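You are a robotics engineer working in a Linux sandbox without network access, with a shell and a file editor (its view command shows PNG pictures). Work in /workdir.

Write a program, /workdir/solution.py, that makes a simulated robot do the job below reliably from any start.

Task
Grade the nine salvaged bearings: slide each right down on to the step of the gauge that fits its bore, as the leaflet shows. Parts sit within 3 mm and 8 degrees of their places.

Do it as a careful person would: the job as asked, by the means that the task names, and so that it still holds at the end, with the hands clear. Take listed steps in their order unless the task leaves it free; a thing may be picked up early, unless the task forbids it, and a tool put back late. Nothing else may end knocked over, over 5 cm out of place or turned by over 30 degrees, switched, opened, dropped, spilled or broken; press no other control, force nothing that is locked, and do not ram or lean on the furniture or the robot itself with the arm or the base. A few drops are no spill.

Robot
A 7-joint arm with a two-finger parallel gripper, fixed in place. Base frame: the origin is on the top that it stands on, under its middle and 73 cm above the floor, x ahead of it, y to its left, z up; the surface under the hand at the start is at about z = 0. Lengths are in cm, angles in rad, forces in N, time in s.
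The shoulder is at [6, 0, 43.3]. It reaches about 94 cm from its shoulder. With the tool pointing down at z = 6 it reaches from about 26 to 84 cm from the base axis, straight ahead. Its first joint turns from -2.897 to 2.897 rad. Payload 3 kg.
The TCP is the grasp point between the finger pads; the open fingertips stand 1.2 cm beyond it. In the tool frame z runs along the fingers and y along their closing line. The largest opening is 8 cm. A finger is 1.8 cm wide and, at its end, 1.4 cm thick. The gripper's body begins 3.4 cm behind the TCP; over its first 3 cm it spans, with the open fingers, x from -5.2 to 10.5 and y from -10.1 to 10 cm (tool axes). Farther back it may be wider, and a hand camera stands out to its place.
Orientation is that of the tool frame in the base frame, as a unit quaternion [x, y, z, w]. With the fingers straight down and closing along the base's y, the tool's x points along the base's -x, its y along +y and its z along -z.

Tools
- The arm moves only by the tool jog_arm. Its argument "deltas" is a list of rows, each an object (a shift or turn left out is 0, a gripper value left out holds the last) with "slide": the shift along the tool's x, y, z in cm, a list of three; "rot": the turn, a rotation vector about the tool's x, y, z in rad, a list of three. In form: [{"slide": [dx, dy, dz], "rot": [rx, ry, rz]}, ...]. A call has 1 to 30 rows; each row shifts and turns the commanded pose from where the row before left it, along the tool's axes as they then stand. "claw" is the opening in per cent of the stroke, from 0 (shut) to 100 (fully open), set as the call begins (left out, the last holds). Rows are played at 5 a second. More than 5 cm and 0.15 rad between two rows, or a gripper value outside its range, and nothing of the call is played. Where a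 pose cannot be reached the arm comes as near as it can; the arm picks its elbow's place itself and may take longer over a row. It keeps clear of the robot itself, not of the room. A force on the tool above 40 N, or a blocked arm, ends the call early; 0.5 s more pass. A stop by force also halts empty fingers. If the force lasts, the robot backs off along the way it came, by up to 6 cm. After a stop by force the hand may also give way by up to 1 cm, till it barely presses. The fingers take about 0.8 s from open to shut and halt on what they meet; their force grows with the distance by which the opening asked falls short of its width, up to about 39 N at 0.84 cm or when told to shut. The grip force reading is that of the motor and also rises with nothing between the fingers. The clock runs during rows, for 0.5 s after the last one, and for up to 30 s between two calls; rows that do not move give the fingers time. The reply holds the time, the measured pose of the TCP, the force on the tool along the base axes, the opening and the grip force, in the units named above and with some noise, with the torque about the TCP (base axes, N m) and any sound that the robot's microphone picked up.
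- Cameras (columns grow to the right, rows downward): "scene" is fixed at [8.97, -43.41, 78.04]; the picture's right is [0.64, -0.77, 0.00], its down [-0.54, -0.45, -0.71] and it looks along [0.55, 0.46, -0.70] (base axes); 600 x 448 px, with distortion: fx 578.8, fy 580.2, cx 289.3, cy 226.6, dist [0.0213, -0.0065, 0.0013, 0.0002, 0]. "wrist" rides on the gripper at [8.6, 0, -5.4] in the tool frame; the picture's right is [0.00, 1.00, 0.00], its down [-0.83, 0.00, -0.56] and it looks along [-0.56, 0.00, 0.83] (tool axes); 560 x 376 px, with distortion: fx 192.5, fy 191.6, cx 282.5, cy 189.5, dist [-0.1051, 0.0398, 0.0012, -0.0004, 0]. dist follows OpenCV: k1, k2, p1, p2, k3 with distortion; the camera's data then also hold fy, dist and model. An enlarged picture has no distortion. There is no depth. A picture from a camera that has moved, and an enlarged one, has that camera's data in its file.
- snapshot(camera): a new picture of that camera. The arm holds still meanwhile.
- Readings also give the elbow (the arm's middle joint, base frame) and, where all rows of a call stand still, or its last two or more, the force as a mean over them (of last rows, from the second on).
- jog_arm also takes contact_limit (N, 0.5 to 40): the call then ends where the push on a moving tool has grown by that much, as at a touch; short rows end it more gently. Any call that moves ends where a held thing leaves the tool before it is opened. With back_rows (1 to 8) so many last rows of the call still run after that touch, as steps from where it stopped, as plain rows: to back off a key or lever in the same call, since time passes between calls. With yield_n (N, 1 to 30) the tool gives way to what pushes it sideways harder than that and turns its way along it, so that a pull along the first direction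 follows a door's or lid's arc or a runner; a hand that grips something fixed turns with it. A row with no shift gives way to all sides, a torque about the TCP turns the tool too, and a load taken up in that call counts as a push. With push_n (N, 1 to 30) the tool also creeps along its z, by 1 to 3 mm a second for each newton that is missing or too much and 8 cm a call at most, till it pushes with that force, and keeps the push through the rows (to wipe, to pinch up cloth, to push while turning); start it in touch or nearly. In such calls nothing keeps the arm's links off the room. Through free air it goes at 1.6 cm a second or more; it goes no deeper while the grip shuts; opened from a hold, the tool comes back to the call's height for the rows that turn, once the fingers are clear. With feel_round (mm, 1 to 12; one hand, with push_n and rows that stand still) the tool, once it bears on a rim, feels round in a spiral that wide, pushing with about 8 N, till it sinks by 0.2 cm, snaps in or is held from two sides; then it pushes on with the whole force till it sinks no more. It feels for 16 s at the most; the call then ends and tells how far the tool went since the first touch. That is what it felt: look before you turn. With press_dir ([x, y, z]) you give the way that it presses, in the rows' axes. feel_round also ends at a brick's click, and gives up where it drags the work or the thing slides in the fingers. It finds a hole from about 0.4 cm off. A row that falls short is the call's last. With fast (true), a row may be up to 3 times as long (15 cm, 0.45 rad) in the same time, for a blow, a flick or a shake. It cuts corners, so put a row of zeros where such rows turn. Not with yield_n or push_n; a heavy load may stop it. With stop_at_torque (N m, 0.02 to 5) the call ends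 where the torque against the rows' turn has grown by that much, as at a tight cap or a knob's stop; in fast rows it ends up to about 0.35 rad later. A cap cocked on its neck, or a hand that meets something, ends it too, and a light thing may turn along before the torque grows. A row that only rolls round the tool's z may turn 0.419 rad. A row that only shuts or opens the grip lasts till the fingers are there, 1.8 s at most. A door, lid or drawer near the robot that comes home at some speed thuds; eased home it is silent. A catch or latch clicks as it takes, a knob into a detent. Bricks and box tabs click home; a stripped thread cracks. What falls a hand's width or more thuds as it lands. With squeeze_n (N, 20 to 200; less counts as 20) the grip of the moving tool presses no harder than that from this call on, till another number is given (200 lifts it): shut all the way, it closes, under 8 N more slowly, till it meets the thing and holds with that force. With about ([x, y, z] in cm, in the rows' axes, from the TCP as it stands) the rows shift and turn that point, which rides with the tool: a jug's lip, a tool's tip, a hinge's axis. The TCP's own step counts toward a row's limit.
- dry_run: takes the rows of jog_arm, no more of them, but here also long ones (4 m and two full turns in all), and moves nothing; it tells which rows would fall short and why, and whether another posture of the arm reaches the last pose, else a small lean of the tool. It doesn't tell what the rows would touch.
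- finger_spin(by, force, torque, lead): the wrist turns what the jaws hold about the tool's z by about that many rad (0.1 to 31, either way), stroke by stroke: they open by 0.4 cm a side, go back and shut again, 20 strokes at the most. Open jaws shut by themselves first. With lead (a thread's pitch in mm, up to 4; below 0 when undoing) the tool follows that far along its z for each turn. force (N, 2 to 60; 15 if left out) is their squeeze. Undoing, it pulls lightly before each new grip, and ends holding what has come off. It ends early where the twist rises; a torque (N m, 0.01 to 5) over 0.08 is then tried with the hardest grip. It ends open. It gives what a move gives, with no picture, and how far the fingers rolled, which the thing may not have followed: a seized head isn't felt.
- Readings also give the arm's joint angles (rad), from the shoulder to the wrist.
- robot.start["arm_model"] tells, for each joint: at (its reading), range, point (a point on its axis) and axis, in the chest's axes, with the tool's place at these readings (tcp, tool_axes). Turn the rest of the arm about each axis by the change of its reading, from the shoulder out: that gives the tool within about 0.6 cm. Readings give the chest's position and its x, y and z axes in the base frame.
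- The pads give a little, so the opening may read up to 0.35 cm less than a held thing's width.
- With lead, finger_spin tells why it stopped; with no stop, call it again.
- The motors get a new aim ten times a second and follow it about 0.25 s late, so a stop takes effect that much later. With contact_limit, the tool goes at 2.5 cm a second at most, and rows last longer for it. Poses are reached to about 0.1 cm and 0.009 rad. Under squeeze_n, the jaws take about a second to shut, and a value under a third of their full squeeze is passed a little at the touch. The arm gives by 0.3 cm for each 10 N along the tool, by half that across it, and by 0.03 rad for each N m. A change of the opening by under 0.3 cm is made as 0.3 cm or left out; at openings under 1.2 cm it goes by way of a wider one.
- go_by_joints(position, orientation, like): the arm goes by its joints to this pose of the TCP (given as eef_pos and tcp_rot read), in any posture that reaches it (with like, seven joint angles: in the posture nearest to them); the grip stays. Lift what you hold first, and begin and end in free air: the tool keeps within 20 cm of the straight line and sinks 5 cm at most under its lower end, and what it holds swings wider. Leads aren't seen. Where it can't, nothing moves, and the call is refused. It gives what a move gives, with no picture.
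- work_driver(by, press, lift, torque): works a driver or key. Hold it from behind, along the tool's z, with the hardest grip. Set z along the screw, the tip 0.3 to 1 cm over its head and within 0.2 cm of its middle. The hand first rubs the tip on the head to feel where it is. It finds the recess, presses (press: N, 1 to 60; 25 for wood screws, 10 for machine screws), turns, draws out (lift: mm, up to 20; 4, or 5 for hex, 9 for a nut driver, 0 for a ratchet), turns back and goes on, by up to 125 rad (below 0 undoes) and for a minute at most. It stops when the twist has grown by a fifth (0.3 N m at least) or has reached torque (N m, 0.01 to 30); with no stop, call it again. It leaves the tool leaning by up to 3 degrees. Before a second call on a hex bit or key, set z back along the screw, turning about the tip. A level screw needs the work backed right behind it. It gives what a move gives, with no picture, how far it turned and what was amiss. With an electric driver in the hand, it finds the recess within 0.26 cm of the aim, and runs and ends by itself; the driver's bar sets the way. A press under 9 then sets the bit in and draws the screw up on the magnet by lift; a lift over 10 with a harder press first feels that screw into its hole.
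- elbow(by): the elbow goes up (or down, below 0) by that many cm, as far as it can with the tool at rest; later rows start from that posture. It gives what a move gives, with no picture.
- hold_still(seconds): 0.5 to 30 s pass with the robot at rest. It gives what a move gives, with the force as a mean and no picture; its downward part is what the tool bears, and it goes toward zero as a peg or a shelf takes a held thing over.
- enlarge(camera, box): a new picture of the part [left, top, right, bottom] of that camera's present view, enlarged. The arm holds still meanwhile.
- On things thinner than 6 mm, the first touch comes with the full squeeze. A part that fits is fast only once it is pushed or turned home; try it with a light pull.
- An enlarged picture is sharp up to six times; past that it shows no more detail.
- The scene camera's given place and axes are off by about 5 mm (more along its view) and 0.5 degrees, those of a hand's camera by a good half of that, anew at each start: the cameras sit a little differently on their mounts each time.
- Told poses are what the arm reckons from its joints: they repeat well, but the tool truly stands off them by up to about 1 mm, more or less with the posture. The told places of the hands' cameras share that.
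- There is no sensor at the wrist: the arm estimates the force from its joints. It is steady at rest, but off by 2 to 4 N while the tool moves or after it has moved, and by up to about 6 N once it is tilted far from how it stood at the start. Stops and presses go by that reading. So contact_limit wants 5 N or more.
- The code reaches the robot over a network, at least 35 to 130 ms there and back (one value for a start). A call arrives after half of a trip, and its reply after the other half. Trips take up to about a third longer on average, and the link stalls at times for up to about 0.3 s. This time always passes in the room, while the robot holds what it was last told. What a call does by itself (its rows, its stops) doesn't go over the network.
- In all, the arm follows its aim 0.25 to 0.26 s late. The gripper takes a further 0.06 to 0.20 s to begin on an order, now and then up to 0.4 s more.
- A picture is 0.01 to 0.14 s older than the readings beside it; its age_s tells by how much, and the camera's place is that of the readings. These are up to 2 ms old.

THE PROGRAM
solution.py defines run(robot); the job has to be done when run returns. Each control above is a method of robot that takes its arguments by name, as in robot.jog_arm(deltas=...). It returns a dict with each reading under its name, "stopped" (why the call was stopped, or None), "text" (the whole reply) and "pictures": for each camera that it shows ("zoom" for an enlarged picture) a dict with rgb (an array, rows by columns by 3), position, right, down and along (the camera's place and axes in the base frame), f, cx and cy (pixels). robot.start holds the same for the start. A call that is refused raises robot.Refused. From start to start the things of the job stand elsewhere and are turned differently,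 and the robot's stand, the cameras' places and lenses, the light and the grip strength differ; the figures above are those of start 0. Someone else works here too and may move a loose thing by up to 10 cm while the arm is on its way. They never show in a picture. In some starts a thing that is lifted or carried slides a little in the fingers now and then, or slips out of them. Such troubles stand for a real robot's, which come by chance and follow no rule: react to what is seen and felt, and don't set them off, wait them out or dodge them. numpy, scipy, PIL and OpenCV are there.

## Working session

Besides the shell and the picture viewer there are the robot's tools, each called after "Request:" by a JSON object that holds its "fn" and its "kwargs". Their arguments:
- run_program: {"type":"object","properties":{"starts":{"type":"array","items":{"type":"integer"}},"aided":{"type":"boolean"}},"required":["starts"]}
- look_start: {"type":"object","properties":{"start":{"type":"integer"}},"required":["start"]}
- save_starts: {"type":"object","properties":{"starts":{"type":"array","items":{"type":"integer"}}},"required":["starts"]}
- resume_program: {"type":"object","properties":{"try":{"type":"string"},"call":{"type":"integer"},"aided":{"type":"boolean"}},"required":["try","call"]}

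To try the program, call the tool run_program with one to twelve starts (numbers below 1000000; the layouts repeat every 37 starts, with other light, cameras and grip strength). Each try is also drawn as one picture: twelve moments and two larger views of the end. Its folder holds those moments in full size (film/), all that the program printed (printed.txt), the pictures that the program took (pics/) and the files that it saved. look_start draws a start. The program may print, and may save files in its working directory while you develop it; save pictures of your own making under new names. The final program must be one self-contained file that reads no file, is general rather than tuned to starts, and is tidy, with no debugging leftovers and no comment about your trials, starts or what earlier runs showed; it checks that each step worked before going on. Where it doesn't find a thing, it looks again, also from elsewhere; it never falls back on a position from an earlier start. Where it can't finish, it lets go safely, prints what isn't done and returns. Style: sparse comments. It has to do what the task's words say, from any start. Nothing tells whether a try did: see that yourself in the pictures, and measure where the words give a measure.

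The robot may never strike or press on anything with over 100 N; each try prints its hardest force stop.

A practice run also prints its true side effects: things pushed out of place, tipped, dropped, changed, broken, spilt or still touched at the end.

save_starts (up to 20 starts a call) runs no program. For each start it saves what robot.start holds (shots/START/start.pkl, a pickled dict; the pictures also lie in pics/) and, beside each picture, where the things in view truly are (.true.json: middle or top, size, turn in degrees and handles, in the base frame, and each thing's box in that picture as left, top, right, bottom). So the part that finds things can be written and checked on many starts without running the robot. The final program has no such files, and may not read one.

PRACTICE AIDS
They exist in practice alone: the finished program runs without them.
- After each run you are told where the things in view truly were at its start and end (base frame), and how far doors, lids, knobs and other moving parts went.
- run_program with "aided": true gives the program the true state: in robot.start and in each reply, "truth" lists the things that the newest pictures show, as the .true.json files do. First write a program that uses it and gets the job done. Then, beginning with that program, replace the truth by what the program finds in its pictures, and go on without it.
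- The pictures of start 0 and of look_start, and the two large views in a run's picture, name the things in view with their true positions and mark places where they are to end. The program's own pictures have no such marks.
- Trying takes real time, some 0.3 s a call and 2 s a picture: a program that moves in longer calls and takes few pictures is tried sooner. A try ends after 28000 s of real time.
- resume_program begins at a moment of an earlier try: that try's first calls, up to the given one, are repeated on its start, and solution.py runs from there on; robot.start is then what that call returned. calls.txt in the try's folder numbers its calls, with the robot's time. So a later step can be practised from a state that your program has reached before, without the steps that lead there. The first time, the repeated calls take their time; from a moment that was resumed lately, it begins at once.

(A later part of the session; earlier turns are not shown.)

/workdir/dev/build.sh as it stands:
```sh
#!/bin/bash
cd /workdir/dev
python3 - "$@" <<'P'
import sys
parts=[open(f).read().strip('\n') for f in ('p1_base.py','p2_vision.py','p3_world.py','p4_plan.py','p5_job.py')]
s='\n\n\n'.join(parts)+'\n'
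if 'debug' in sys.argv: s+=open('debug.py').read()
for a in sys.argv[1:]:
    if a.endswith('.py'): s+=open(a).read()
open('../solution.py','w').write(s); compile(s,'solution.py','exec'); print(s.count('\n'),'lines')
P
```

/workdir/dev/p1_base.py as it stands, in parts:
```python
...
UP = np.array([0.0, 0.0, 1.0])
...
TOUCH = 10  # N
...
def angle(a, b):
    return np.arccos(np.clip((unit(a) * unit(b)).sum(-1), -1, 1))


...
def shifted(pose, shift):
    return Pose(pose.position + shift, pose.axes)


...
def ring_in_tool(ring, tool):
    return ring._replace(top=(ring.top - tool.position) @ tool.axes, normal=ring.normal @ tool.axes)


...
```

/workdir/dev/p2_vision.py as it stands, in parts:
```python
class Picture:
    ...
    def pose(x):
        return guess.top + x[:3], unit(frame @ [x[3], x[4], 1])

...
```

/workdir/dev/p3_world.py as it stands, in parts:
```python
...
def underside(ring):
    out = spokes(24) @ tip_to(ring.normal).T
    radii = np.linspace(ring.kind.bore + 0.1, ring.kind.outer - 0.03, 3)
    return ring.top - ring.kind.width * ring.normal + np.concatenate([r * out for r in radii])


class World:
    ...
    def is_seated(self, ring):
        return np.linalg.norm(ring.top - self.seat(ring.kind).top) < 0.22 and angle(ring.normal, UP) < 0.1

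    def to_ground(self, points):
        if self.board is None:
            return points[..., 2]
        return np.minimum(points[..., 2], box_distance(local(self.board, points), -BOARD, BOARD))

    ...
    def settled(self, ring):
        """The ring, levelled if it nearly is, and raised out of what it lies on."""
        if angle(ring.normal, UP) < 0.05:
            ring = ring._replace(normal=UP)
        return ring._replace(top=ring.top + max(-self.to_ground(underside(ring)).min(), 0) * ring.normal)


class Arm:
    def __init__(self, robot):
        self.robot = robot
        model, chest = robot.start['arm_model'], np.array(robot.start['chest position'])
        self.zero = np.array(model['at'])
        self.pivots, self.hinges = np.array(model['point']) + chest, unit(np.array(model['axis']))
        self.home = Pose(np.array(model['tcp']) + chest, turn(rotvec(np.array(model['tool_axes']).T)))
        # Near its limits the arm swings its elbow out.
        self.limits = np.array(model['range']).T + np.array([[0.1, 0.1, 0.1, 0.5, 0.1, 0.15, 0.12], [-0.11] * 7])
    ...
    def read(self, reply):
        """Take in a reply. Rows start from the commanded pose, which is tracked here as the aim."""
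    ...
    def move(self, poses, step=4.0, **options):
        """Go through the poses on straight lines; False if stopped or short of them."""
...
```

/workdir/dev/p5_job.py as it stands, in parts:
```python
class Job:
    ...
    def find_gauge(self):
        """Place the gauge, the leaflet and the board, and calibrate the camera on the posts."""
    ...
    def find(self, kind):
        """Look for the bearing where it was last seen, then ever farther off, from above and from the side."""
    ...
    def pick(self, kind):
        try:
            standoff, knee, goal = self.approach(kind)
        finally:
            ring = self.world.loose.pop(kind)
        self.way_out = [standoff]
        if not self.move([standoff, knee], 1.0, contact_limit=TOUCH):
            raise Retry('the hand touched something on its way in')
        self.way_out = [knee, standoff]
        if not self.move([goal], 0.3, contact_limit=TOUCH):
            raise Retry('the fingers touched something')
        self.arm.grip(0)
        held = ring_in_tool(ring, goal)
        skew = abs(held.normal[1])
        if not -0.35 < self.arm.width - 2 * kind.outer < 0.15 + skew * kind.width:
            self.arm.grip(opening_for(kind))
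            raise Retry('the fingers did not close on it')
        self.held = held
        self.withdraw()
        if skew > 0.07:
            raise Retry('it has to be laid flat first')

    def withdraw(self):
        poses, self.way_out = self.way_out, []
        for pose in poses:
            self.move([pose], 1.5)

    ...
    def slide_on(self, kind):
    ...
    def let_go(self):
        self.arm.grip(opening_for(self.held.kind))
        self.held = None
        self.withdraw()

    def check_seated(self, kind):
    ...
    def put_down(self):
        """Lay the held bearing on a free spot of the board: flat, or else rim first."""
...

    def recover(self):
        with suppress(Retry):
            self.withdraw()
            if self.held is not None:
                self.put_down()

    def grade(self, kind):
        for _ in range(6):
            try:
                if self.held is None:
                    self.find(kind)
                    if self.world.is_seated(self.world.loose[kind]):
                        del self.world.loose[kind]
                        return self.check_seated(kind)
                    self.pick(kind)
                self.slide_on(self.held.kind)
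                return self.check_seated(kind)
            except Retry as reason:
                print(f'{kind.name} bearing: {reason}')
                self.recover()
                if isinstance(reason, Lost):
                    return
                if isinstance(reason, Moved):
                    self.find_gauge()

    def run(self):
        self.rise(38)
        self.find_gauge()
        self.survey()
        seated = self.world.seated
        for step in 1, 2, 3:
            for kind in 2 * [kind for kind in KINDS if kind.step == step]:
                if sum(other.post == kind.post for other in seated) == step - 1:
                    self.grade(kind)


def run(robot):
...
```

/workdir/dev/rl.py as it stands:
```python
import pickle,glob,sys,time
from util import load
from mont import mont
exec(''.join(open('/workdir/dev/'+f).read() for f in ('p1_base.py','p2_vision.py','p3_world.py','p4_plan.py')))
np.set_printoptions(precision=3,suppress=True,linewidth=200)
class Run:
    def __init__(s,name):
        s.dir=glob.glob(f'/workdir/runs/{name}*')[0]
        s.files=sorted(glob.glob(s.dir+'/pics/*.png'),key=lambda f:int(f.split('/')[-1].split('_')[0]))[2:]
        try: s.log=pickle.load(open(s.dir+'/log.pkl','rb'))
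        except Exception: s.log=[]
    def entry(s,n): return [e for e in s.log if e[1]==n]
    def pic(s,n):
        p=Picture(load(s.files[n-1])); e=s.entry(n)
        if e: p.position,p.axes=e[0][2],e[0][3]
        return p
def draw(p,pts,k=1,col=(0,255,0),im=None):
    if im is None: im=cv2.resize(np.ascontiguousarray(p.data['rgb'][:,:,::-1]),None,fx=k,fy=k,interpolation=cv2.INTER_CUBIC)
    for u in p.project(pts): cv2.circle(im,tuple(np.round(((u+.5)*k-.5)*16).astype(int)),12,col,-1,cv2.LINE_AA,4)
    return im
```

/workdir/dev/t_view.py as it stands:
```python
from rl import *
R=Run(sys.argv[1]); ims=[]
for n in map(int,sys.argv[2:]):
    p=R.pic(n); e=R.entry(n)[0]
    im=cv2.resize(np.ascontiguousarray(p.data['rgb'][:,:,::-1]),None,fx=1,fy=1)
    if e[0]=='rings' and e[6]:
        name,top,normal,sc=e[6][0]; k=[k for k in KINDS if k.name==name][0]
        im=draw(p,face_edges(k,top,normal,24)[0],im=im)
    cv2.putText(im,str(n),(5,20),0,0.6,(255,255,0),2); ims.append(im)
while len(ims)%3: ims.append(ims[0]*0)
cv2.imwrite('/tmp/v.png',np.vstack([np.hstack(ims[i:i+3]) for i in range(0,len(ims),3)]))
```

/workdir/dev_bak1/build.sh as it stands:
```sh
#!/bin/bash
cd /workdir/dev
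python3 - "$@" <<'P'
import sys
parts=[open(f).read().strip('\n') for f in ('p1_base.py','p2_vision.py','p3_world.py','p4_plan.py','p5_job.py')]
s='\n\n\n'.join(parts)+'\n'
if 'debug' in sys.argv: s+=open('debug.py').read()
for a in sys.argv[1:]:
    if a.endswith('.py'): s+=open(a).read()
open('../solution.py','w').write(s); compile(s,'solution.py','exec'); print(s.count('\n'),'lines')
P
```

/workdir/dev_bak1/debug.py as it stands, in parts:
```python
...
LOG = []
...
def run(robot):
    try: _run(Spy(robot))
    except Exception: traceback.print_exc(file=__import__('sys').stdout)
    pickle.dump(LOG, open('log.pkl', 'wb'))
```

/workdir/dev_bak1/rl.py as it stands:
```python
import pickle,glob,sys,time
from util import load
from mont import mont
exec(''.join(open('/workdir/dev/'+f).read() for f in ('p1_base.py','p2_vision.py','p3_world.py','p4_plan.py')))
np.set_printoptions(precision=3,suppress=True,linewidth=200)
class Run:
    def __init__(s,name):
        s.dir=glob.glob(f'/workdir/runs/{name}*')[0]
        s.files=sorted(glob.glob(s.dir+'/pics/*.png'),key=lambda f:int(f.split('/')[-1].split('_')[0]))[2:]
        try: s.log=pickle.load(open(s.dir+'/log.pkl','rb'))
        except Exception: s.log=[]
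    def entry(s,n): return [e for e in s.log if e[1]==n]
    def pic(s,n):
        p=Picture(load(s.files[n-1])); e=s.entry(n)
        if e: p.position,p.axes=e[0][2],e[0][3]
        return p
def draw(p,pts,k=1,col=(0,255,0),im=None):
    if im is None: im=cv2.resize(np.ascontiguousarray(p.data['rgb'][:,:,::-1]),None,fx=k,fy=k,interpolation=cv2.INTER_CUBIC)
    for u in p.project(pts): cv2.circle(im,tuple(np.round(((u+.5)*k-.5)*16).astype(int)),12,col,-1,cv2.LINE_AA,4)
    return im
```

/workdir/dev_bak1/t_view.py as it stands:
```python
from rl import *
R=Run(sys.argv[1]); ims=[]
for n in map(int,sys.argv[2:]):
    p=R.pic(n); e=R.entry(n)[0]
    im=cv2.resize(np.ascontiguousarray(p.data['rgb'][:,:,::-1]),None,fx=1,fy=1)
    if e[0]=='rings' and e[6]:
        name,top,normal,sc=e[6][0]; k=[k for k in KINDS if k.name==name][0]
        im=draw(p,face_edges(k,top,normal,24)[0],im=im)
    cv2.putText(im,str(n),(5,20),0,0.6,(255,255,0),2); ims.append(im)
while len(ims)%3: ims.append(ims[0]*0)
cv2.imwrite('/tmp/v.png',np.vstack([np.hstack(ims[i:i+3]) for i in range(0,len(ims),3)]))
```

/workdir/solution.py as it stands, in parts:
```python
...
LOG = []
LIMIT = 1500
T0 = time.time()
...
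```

```bash
cd /workdir; grep -v EXTRA runs/014_start3/printed.txt | sed -n '/medium blue True/,/small blue True/p' | cut -c1-190; grep -n "left the tool" runs/014_start3/calls.txt | cut -c1-200; head -c 1500 runs/014_start3/calls.txt
```

```text
  [ 375 11.2] grade: ======== medium blue True [32.5, 42.4, 6.4]
  [ 429 36.1] go: cost 4.1 opt [75.  45.   0.  -7.5] at [ 6.72 24.61 10.36] q [1.47 0.44 0.04 2.6  0.04 0.9  0.21] plan-q [-0.03  0.    0.03  0.   -0.02 -0.    0.01]
  [ 431 1.0] find_rings: #39 doubt
        medium black 0.86 c [ 6.76 24.32  1.53] tilt 40.3 ERR [-0.04 -0.08  0.03]/40
        small black 0.52 c [ 6.45 24.12  4.54] tilt 40.8 ERR [-41.25 -26.08   2.84]/0
medium black bearing: it has to be laid flat first
  [ 462 0.9] go: cost 0.4 opt [30.  0.] at [41.68 33.07  9.67] q [ 0.9   0.85 -0.22  1.73  0.29  1.38 -0.01] plan-q [ 0.22  0.02 -0.24 -0.01  0.18  0.03 -0.12]
  [ 471 0.5] go: cost 0.5 opt [45. 35.  3.] at [42.33 35.22 19.63] q [ 1.01  0.59 -0.26  1.86  0.13  1.33 -0.11] plan-q [ 0.23  0.02 -0.26 -0.01  0.13  0.01 -0.1 ]
  [ 478 5.4] find_rings: #40 doubt
        medium black 0.94 c [38.31 31.2   1.7 ] tilt 0.6 ERR [ 0.01 -0.1  -0.1 ]/0
        small blue 0.57 c [33.97 40.35 11.18] tilt 2.3 ERR [11.47 19.55  9.48]/0
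  [ 486 2.2] go: cost 0.5 opt [15. 35.  0.] at [38.32 31.21 10.63] q [ 0.93  0.64 -0.23  2.08  0.44  1.06  0.09] plan-q [ 0.28  0.02 -0.28 -0.01  0.19  0.05 -0.13]
  [ 488 1.1] find_rings: #41 doubt
        medium black 0.89 c [38.28 31.21  1.75] tilt 0.4 ERR [-0.02 -0.09 -0.05]/0
  [ 502 0.8] find_rings: #42 doubt
        medium black 0.90 c [38.31 31.23  9.54] tilt 0.1 ERR [ 0.01  0.03 -0.06]/0
  [ 502 0.9] measure_held: top [-0.38  0.02  0.47] pitch 34.9 roll 0.0 w 3.39
  [ 508 0.6] go: cost 0.3 opt [60.  0.] at [40.48 51.86 12.83] q [ 1.07  1.05 -0.12  1.18  0.07  1.52 -0.09] plan-q [ 0.07  0.   -0.11 -0.    0.09  0.   -0.04]
  [ 510 0.4] locate_post: #43 post 2 shift [0.01 0.02 0.01] score 0.88
  [ 515 1.1] find_rings: #44 doubt
        medium black 0.93 c [38.54 48.44 10.36] tilt 0.3 ERR [-0.06  0.04 -0.04]/0
  [ 515 1.2] measure_held: top [-0.36  0.02  0.47] pitch 35.1 roll 0.2 w 3.39
  [ 529 1.4] find_rings: #45 doubt
        medium black 0.90 c [38.5  48.46  6.25] tilt 0.2 ERR [ 0.   -0.04 -0.05]/0
  [ 529 61.0] grade: ======== medium black True [38.5, 48.5, 6.3]
  [ 536 2.6] go: cost 0.5 opt [45. 35.  0.] at [22.45 20.82 10.69] q [ 1.11  0.37 -0.19  2.67  0.22  0.73 -0.09] plan-q [ 0.24  0.01 -0.2  -0.    0.14  0.01 -0.11]
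  [ 538 0.8] find_rings: #46 doubt
        small blue 0.85 c [22.43 20.77  1.76] tilt 1.3 ERR [-0.07 -0.03  0.06]/0
    STOP jog_arm stopped in row 4: the held thing left the tool; the commanded pose is now the measured one [22.43, 20.8, 10.21] [-0.4, -1.3, 1.7] 0.0
small blue bearing: it slipped out of the fingers
  [ 554 0.6] go: cost 0.5 opt [45. 35.  3.] at [26.56 24.84 19.59] q [ 1.11  0.17 -0.24  2.54  0.1   1.04  0.  ] plan-q [ 0.25  0.01 -0.25 -0.    0.05  0.   -0.04]
  [ 556 1.0] find_rings: #47 doubt
        small blue 0.95 c [22.3  21.07  1.68] tilt 1.0 ERR [-0.   -0.03 -0.02]/0
        small red 0.83 c [21.85 28.27  1.44] tilt 2.3 ERR [-0.05 -0.03 -0.16]/0
  [ 560 1.6] go: cost 0.3 opt [45. 35.  0.] at [22.29 21.1  10.7 ] q [ 1.12  0.37 -0.19  2.67  0.22  0.73 -0.08] plan-q [ 0.25  0.01 -0.21 -0.    0.14  0.01 -0.1 ]
  [ 562 0.9] find_rings: #48 doubt
        small blue 0.89 c [22.24 21.09  1.79] tilt 1.8 ERR [-0.06 -0.01  0.09]/0
    STOP jog_arm stopped in row 5: the held thing left the tool; the commanded pose is now the measured one [22.22, 21.07, 10.79] [-2.0, -0.5, 1.0] 0.31
small blue bearing: it slipped out of the fingers
  [ 575 0.6] go: cost 0.5 opt [60. 35.  3.] at [25.03 26.04 19.64] q [ 1.17  0.17 -0.2   2.55 -0.02  1.03 -0.07] plan-q [ 0.2  -0.   -0.2   0.01  0.04 -0.01 -0.03]
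  [ 577 1.0] find_rings: #49 doubt
        small blue 0.93 c [22.72 20.91  1.7 ] tilt 1.3 ERR [-0.08 -0.09 -0.  ]/0
        small red 0.84 c [21.84 28.24  1.54] tilt 0.8 ERR [-0.06 -0.06 -0.06]/0
  [ 582 1.7] go: cost 0.3 opt [45. 35.  0.] at [22.7  20.91 10.63] q [ 1.11  0.38 -0.2   2.66  0.21  0.74 -0.08] plan-q [ 0.25  0.01 -0.21 -0.01  0.14  0.02 -0.1 ]
  [ 585 1.3] find_rings: #50 doubt
        small blue 0.87 c [22.68 20.89  1.79] tilt 1.7 ERR [-0.12 -0.11  0.09]/0
  [ 599 0.6] find_rings: #51 doubt
small blue bearing: it cannot be seen in the fingers
    STOP jog_arm stopped in row 1: the held thing left the tool; the commanded pose is now the measured one [23.52, 21.41, 10.62] [-0.6, 0.9, 2.5] 0.0
  [ 604 0.6] go: cost 0.5 opt [45. 35.  3.] at [27.63 25.42 19.59] q [ 1.07  0.2  -0.22  2.5   0.09  1.06 -0.01] plan-q [ 0.22  0.01 -0.22 -0.    0.05  0.01 -0.04]
  [ 607 0.8] find_rings: #52 doubt
        small blue 0.94 c [22.86 20.67  1.71] tilt 0.4 ERR [-0.04 -0.03  0.01]/0
        small red 0.85 c [21.87 28.2   1.73] tilt 1.5 ERR [-0.03 -0.1   0.13]/0
  [ 610 1.4] go: cost 0.3 opt [45. 35.  0.] at [22.86 20.62 10.68] q [ 1.05  0.37 -0.15  2.67  0.17  0.73 -0.07] plan-q [ 0.2   0.01 -0.17 -0.    0.11  0.01 -0.08]
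  [ 613 1.0] find_rings: #53 doubt
        small blue 0.88 c [22.84 20.7   1.74] tilt 1.1 ERR [-0.06 -0.    0.04]/0
  [ 627 0.9] find_rings: #54 doubt
        small blue 0.92 c [22.77 20.7   9.54] tilt 0.1 ERR [-0.03 -0.    0.04]/0
  [ 627 1.0] measure_held: top [-0.35  0.03  0.54] pitch 35.0 roll 0.1 w 3.08
  [ 633 0.5] go: cost 0.2 opt [60.  0.] at [28.46 39.8  12.91] q [ 1.17  0.61 -0.12  2.04  0.07  1.11 -0.04] plan-q [ 0.12  0.01 -0.12 -0.    0.07  0.   -0.05]
  [ 635 0.2] locate_post: #55 post 0 shift [-0.01  0.04  0.02] score 0.85
  [ 639 1.3] find_rings: #56 doubt
        small blue 0.93 c [26.46 36.43 10.55] tilt 0.4 ERR [-0.04  0.03  0.05]/0
  [ 639 1.4] measure_held: top [-0.35  0.03  0.55] pitch 35.0 roll 0.3 w 3.08
  [ 653 1.2] find_rings: #57 doubt
        small blue 0.89 c [26.51 36.45  8.  ] tilt 0.2 ERR [ 0.01  0.05 -0.  ]/0
  [ 653 22.2] grade: ======== small blue True [26.5, 36.4, 8.0]
1 1.0 s jog_arm
2 4.8 s dry_run
3 7.6 s jog_arm
4 7.7 s snapshot
5 9.0 s enlarge
6 10.1 s dry_run
7 13.2 s jog_arm
8 13.3 s snapshot
9 14.3 s dry_run
10 16.4 s jog_arm
11 16.5 s enlarge
12 17.6 s enlarge
13 19.0 s dry_run
14 20.6 s jog_arm
15 20.6 s enlarge
16 22.0 s enlarge
17 24.1 s dry_run
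18 30.8 s jog_arm
19 32.9 s jog_arm
20 34.0 s elbow
21 34.2 s enlarge
22 35.6 s enlarge
23 38.3 s dry_run
24 43.1 s jog_arm
25 43.1 s enlarge
26 47.6 s dry_run
27 49.6 s jog_arm
28 49.6 s enlarge
29 54.1 s dry_run
30 57.7 s jog_arm
31 57.8 s enlarge
32 61.3 s dry_run
33 63.2 s jog_arm
34 63.3 s enlarge
35 72.2 s dry_run
36 73.5 s jog_arm
37 73.6 s enlarge
38 77.7 s jog_arm
39 79.5 s jog_arm
40 81.6 s jog_arm
41 82.6 s jog_arm
42 84.2 s jog_arm
43 84.3 s enlarge
44 85.6 s dry_run
45 88.0 s jog_arm
46 88.0 s enlarge
47 89.8 s jog_arm
48 89.8 s enlarge
49 93.3 s jog_arm
50 96.5 s jog_arm
51 98.5 s jog_arm
52 100.3 s jog_arm
53 100.4 s enlarge
54 105.9 s dry_run
55 109.5 s jog_arm
56 109.6 s enlarge
57 115.2 s jog_arm
58 117.0 s jog_arm
59 119.1 s jog_arm
60 120.1 s jog_arm
61 121.5 s jog_arm
62 121.6 s enlarge
63 123.3 s dry_run
64 126.5 s jog_arm
65 126.5 s enlarge
66 128.3 s jog_arm
67 128.4 s enlarge
68 131.6 s jog_arm
69 135.0 s jog_arm
70 137.0 s jog_arm
71 138.8 s jog_arm
72 138.8 s enlarge
73 141.5 s dry_run
74 144.3 s jog_arm
75 144.4 s enlarge
76 149.5 s jog_arm
77 151.5 s jog_arm
78 153.5 s jog_arm
79 154.5 s jog_arm
80 155.9 s jog_arm
81 155.9 s enlarge
82 157.5 s dry_run
83 159.
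```

View /workdir/runs/014_start3/film.png

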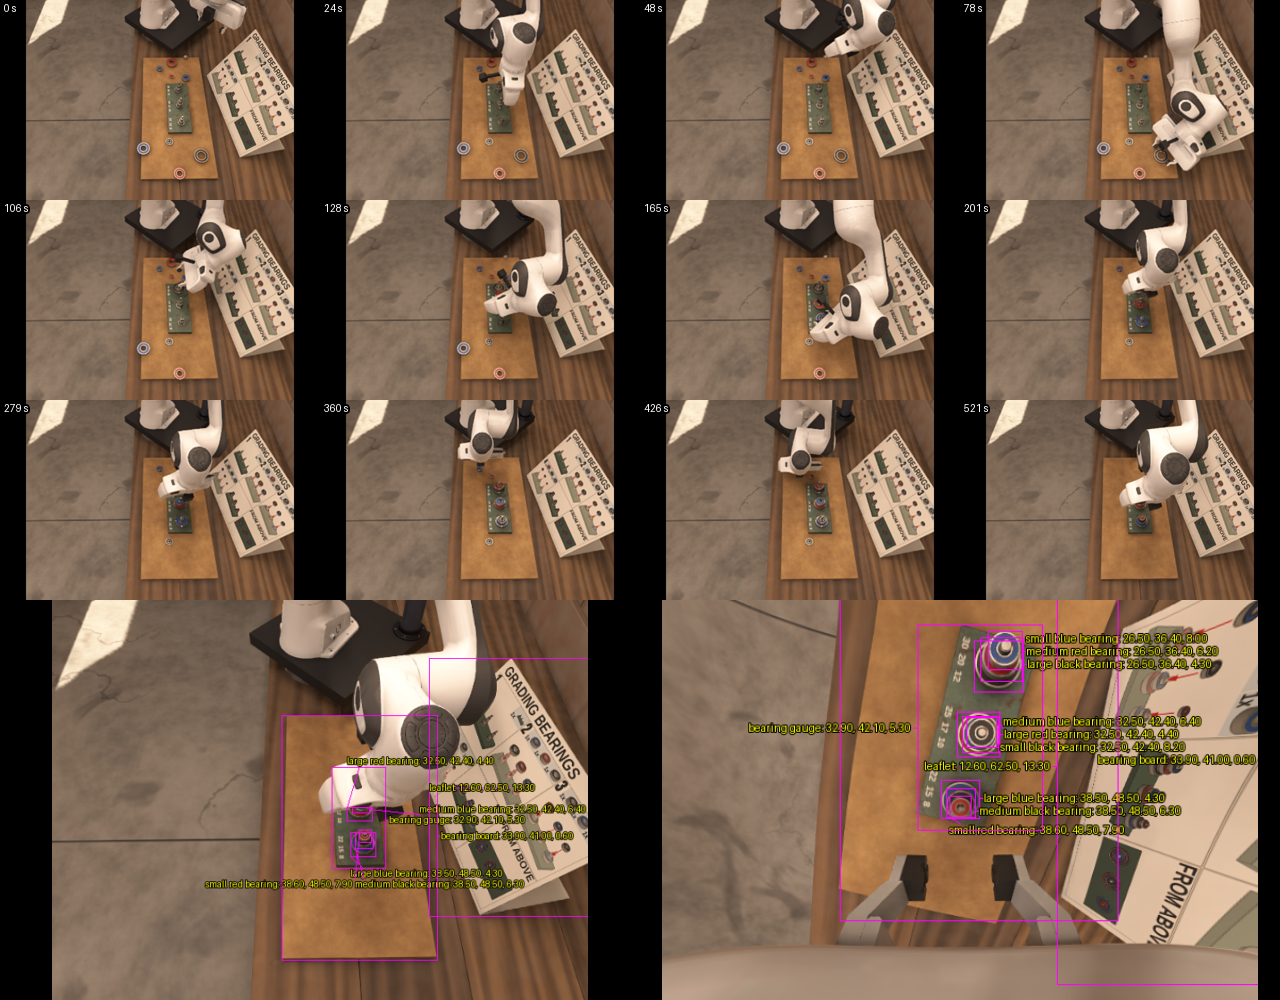

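```bash
cd /workdir/dev; python3 t_view.py 014_start3 50 51 54 40 39 46; grep -n "" ../runs/014_start3/calls.txt | sed -n 178,225p | awk '{printf "%s %s %s | ", $1,$2,$4}'
```

```text
178:178 378.1 jog_arm | 179:179 378.2 enlarge | 180:180 382.4 jog_arm | 181:181 384.4 jog_arm | 182:182 386.4 jog_arm | 183:183 387.3 jog_arm | 184:184 389.0 jog_arm | 185:185 390.8 jog_arm | 186:186 391.5 dry_run | 187:187 392.9 jog_arm | 188:188 392.9 enlarge | 189:189 395.8 dry_run | 190:190 397.1 jog_arm | 191:191 397.2 enlarge | 192:192 401.8 jog_arm | 193:193 403.6 jog_arm | 194:194 405.6 jog_arm | 195:195 406.6 jog_arm | 196:196 408.0 jog_arm | 197:197 408.0 enlarge | 198:198 409.4 dry_run | 199:199 409.9 jog_arm | 200:200 411.7 jog_arm | 201:201 412.3 dry_run | 202:202 413.7 jog_arm | 203:203 413.8 enlarge | 204:204 416.1 dry_run | 205:205 417.5 jog_arm | 206:206 417.6 enlarge | 207:207 421.8 jog_arm | 208:208 423.8 jog_arm | 209:209 426.0 jog_arm | 210:210 426.9 jog_arm | 211:211 428.5 jog_arm | 212:212 428.6 enlarge | 213:213 430.1 dry_run | 214:214 432.5 jog_arm | 215:215 432.6 enlarge | 216:216 434.2 jog_arm | 217:217 434.3 enlarge | 218:218 436.9 jog_arm | 219:219 439.8 jog_arm | 220:220 441.8 jog_arm | 221:221 443.0 jog_arm | 222:222 443.1 enlarge | 223:223 446.8 dry_run | 224:224 449.5 jog_arm | 225:225 449.6 enlarge | 
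```

View /tmp/v.png

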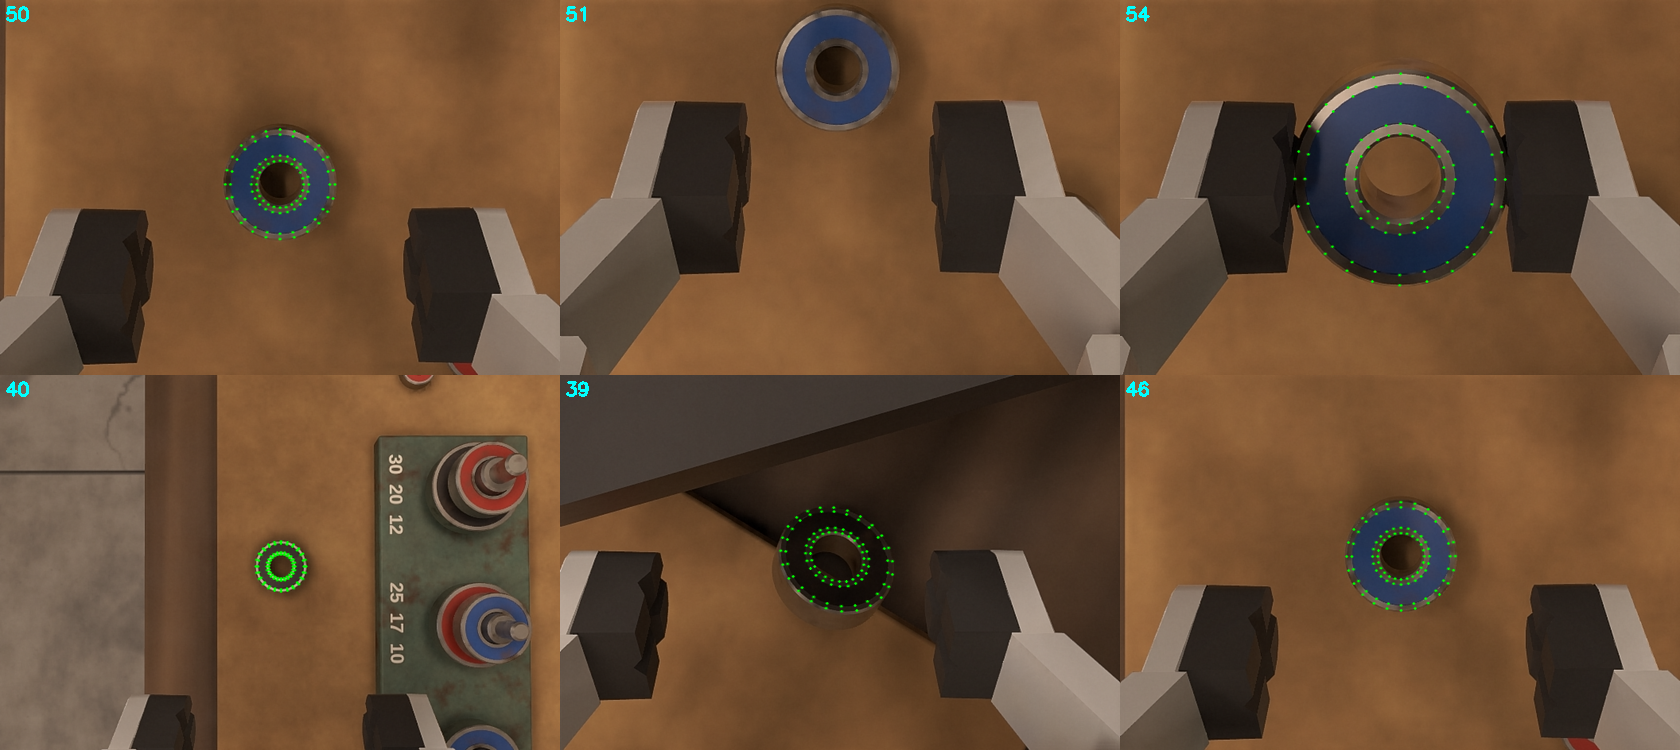

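```bash
cd /workdir/dev; python3 - <<'P'
s=open('p3_world.py').read()
old=s[s.index('        """The ring, levelled if'):s.index("class Arm:")]
new='''        """The ring, levelled if it nearly is, and set on the ground if it nearly touches it."""
        if angle(ring.normal, UP) < 0.05:
            ring = ring._replace(normal=UP)
        gap = self.to_ground(underside(ring)).min()
        return ring._replace(top=ring.top - gap * ring.normal) if gap < 0.2 else ring


'''
s=s.replace(old,new)
open('p3_world.py','w').write(s)

s=open('p5_job.py').read()
s=s.replace("""        if not self.move([goal], 0.3, contact_limit=TOUCH):
""","""        self.move([goal], 0.3, contact_limit=TOUCH)
        if np.linalg.norm(self.arm.pose.position - goal.position) > 0.25:
""")
s=s.replace("""        held = ring_in_tool(ring, goal)
""","""        held = ring_in_tool(ring, self.arm.pose)
""")
old=s[s.index("    def recover("):s.index("    def run(self)")]
new='''    def recover(self):
        """Get clear, and empty the hand."""
        with suppress(Retry):
            self.withdraw()
            if self.held is not None:
                self.put_down()
            if self.held is not None:
                self.way_out = [self.arm.aim]
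                self.move([shifted(self.arm.aim, -self.arm.aim.position * UP)], 0.5, contact_limit=TOUCH)
                self.world.last_seen[self.held.kind] = self.arm.pose.position * [1, 1, 0]
                self.let_go()

    def grade(self, kind):
        for _ in range(6):
            try:
                self.find(kind)
                if self.world.is_seated(self.world.loose[kind]):
                    del self.world.loose[kind]
                else:
                    self.pick(kind)
                    self.slide_on(kind)
                return self.check_seated(kind)
            except Retry as reason:
                print(f'{kind.name} bearing: {reason}')
                self.recover()
                if isinstance(reason, Lost):
                    return
                if isinstance(reason, Moved):
                    self.find_gauge()

'''
s=s.replace(old,new)
open('p5_job.py','w').write(s)
s=open('debug.py').read()
s=s.replace("""    pickle.dump(LOG""","""    for _ in range(28): print(' ' * 100)
    pickle.dump(LOG""").replace("LIMIT = 1500","LIMIT = 3000")
open('debug.py','w').write(s)
P
./build.sh debug
```

```text
1337 lines
```

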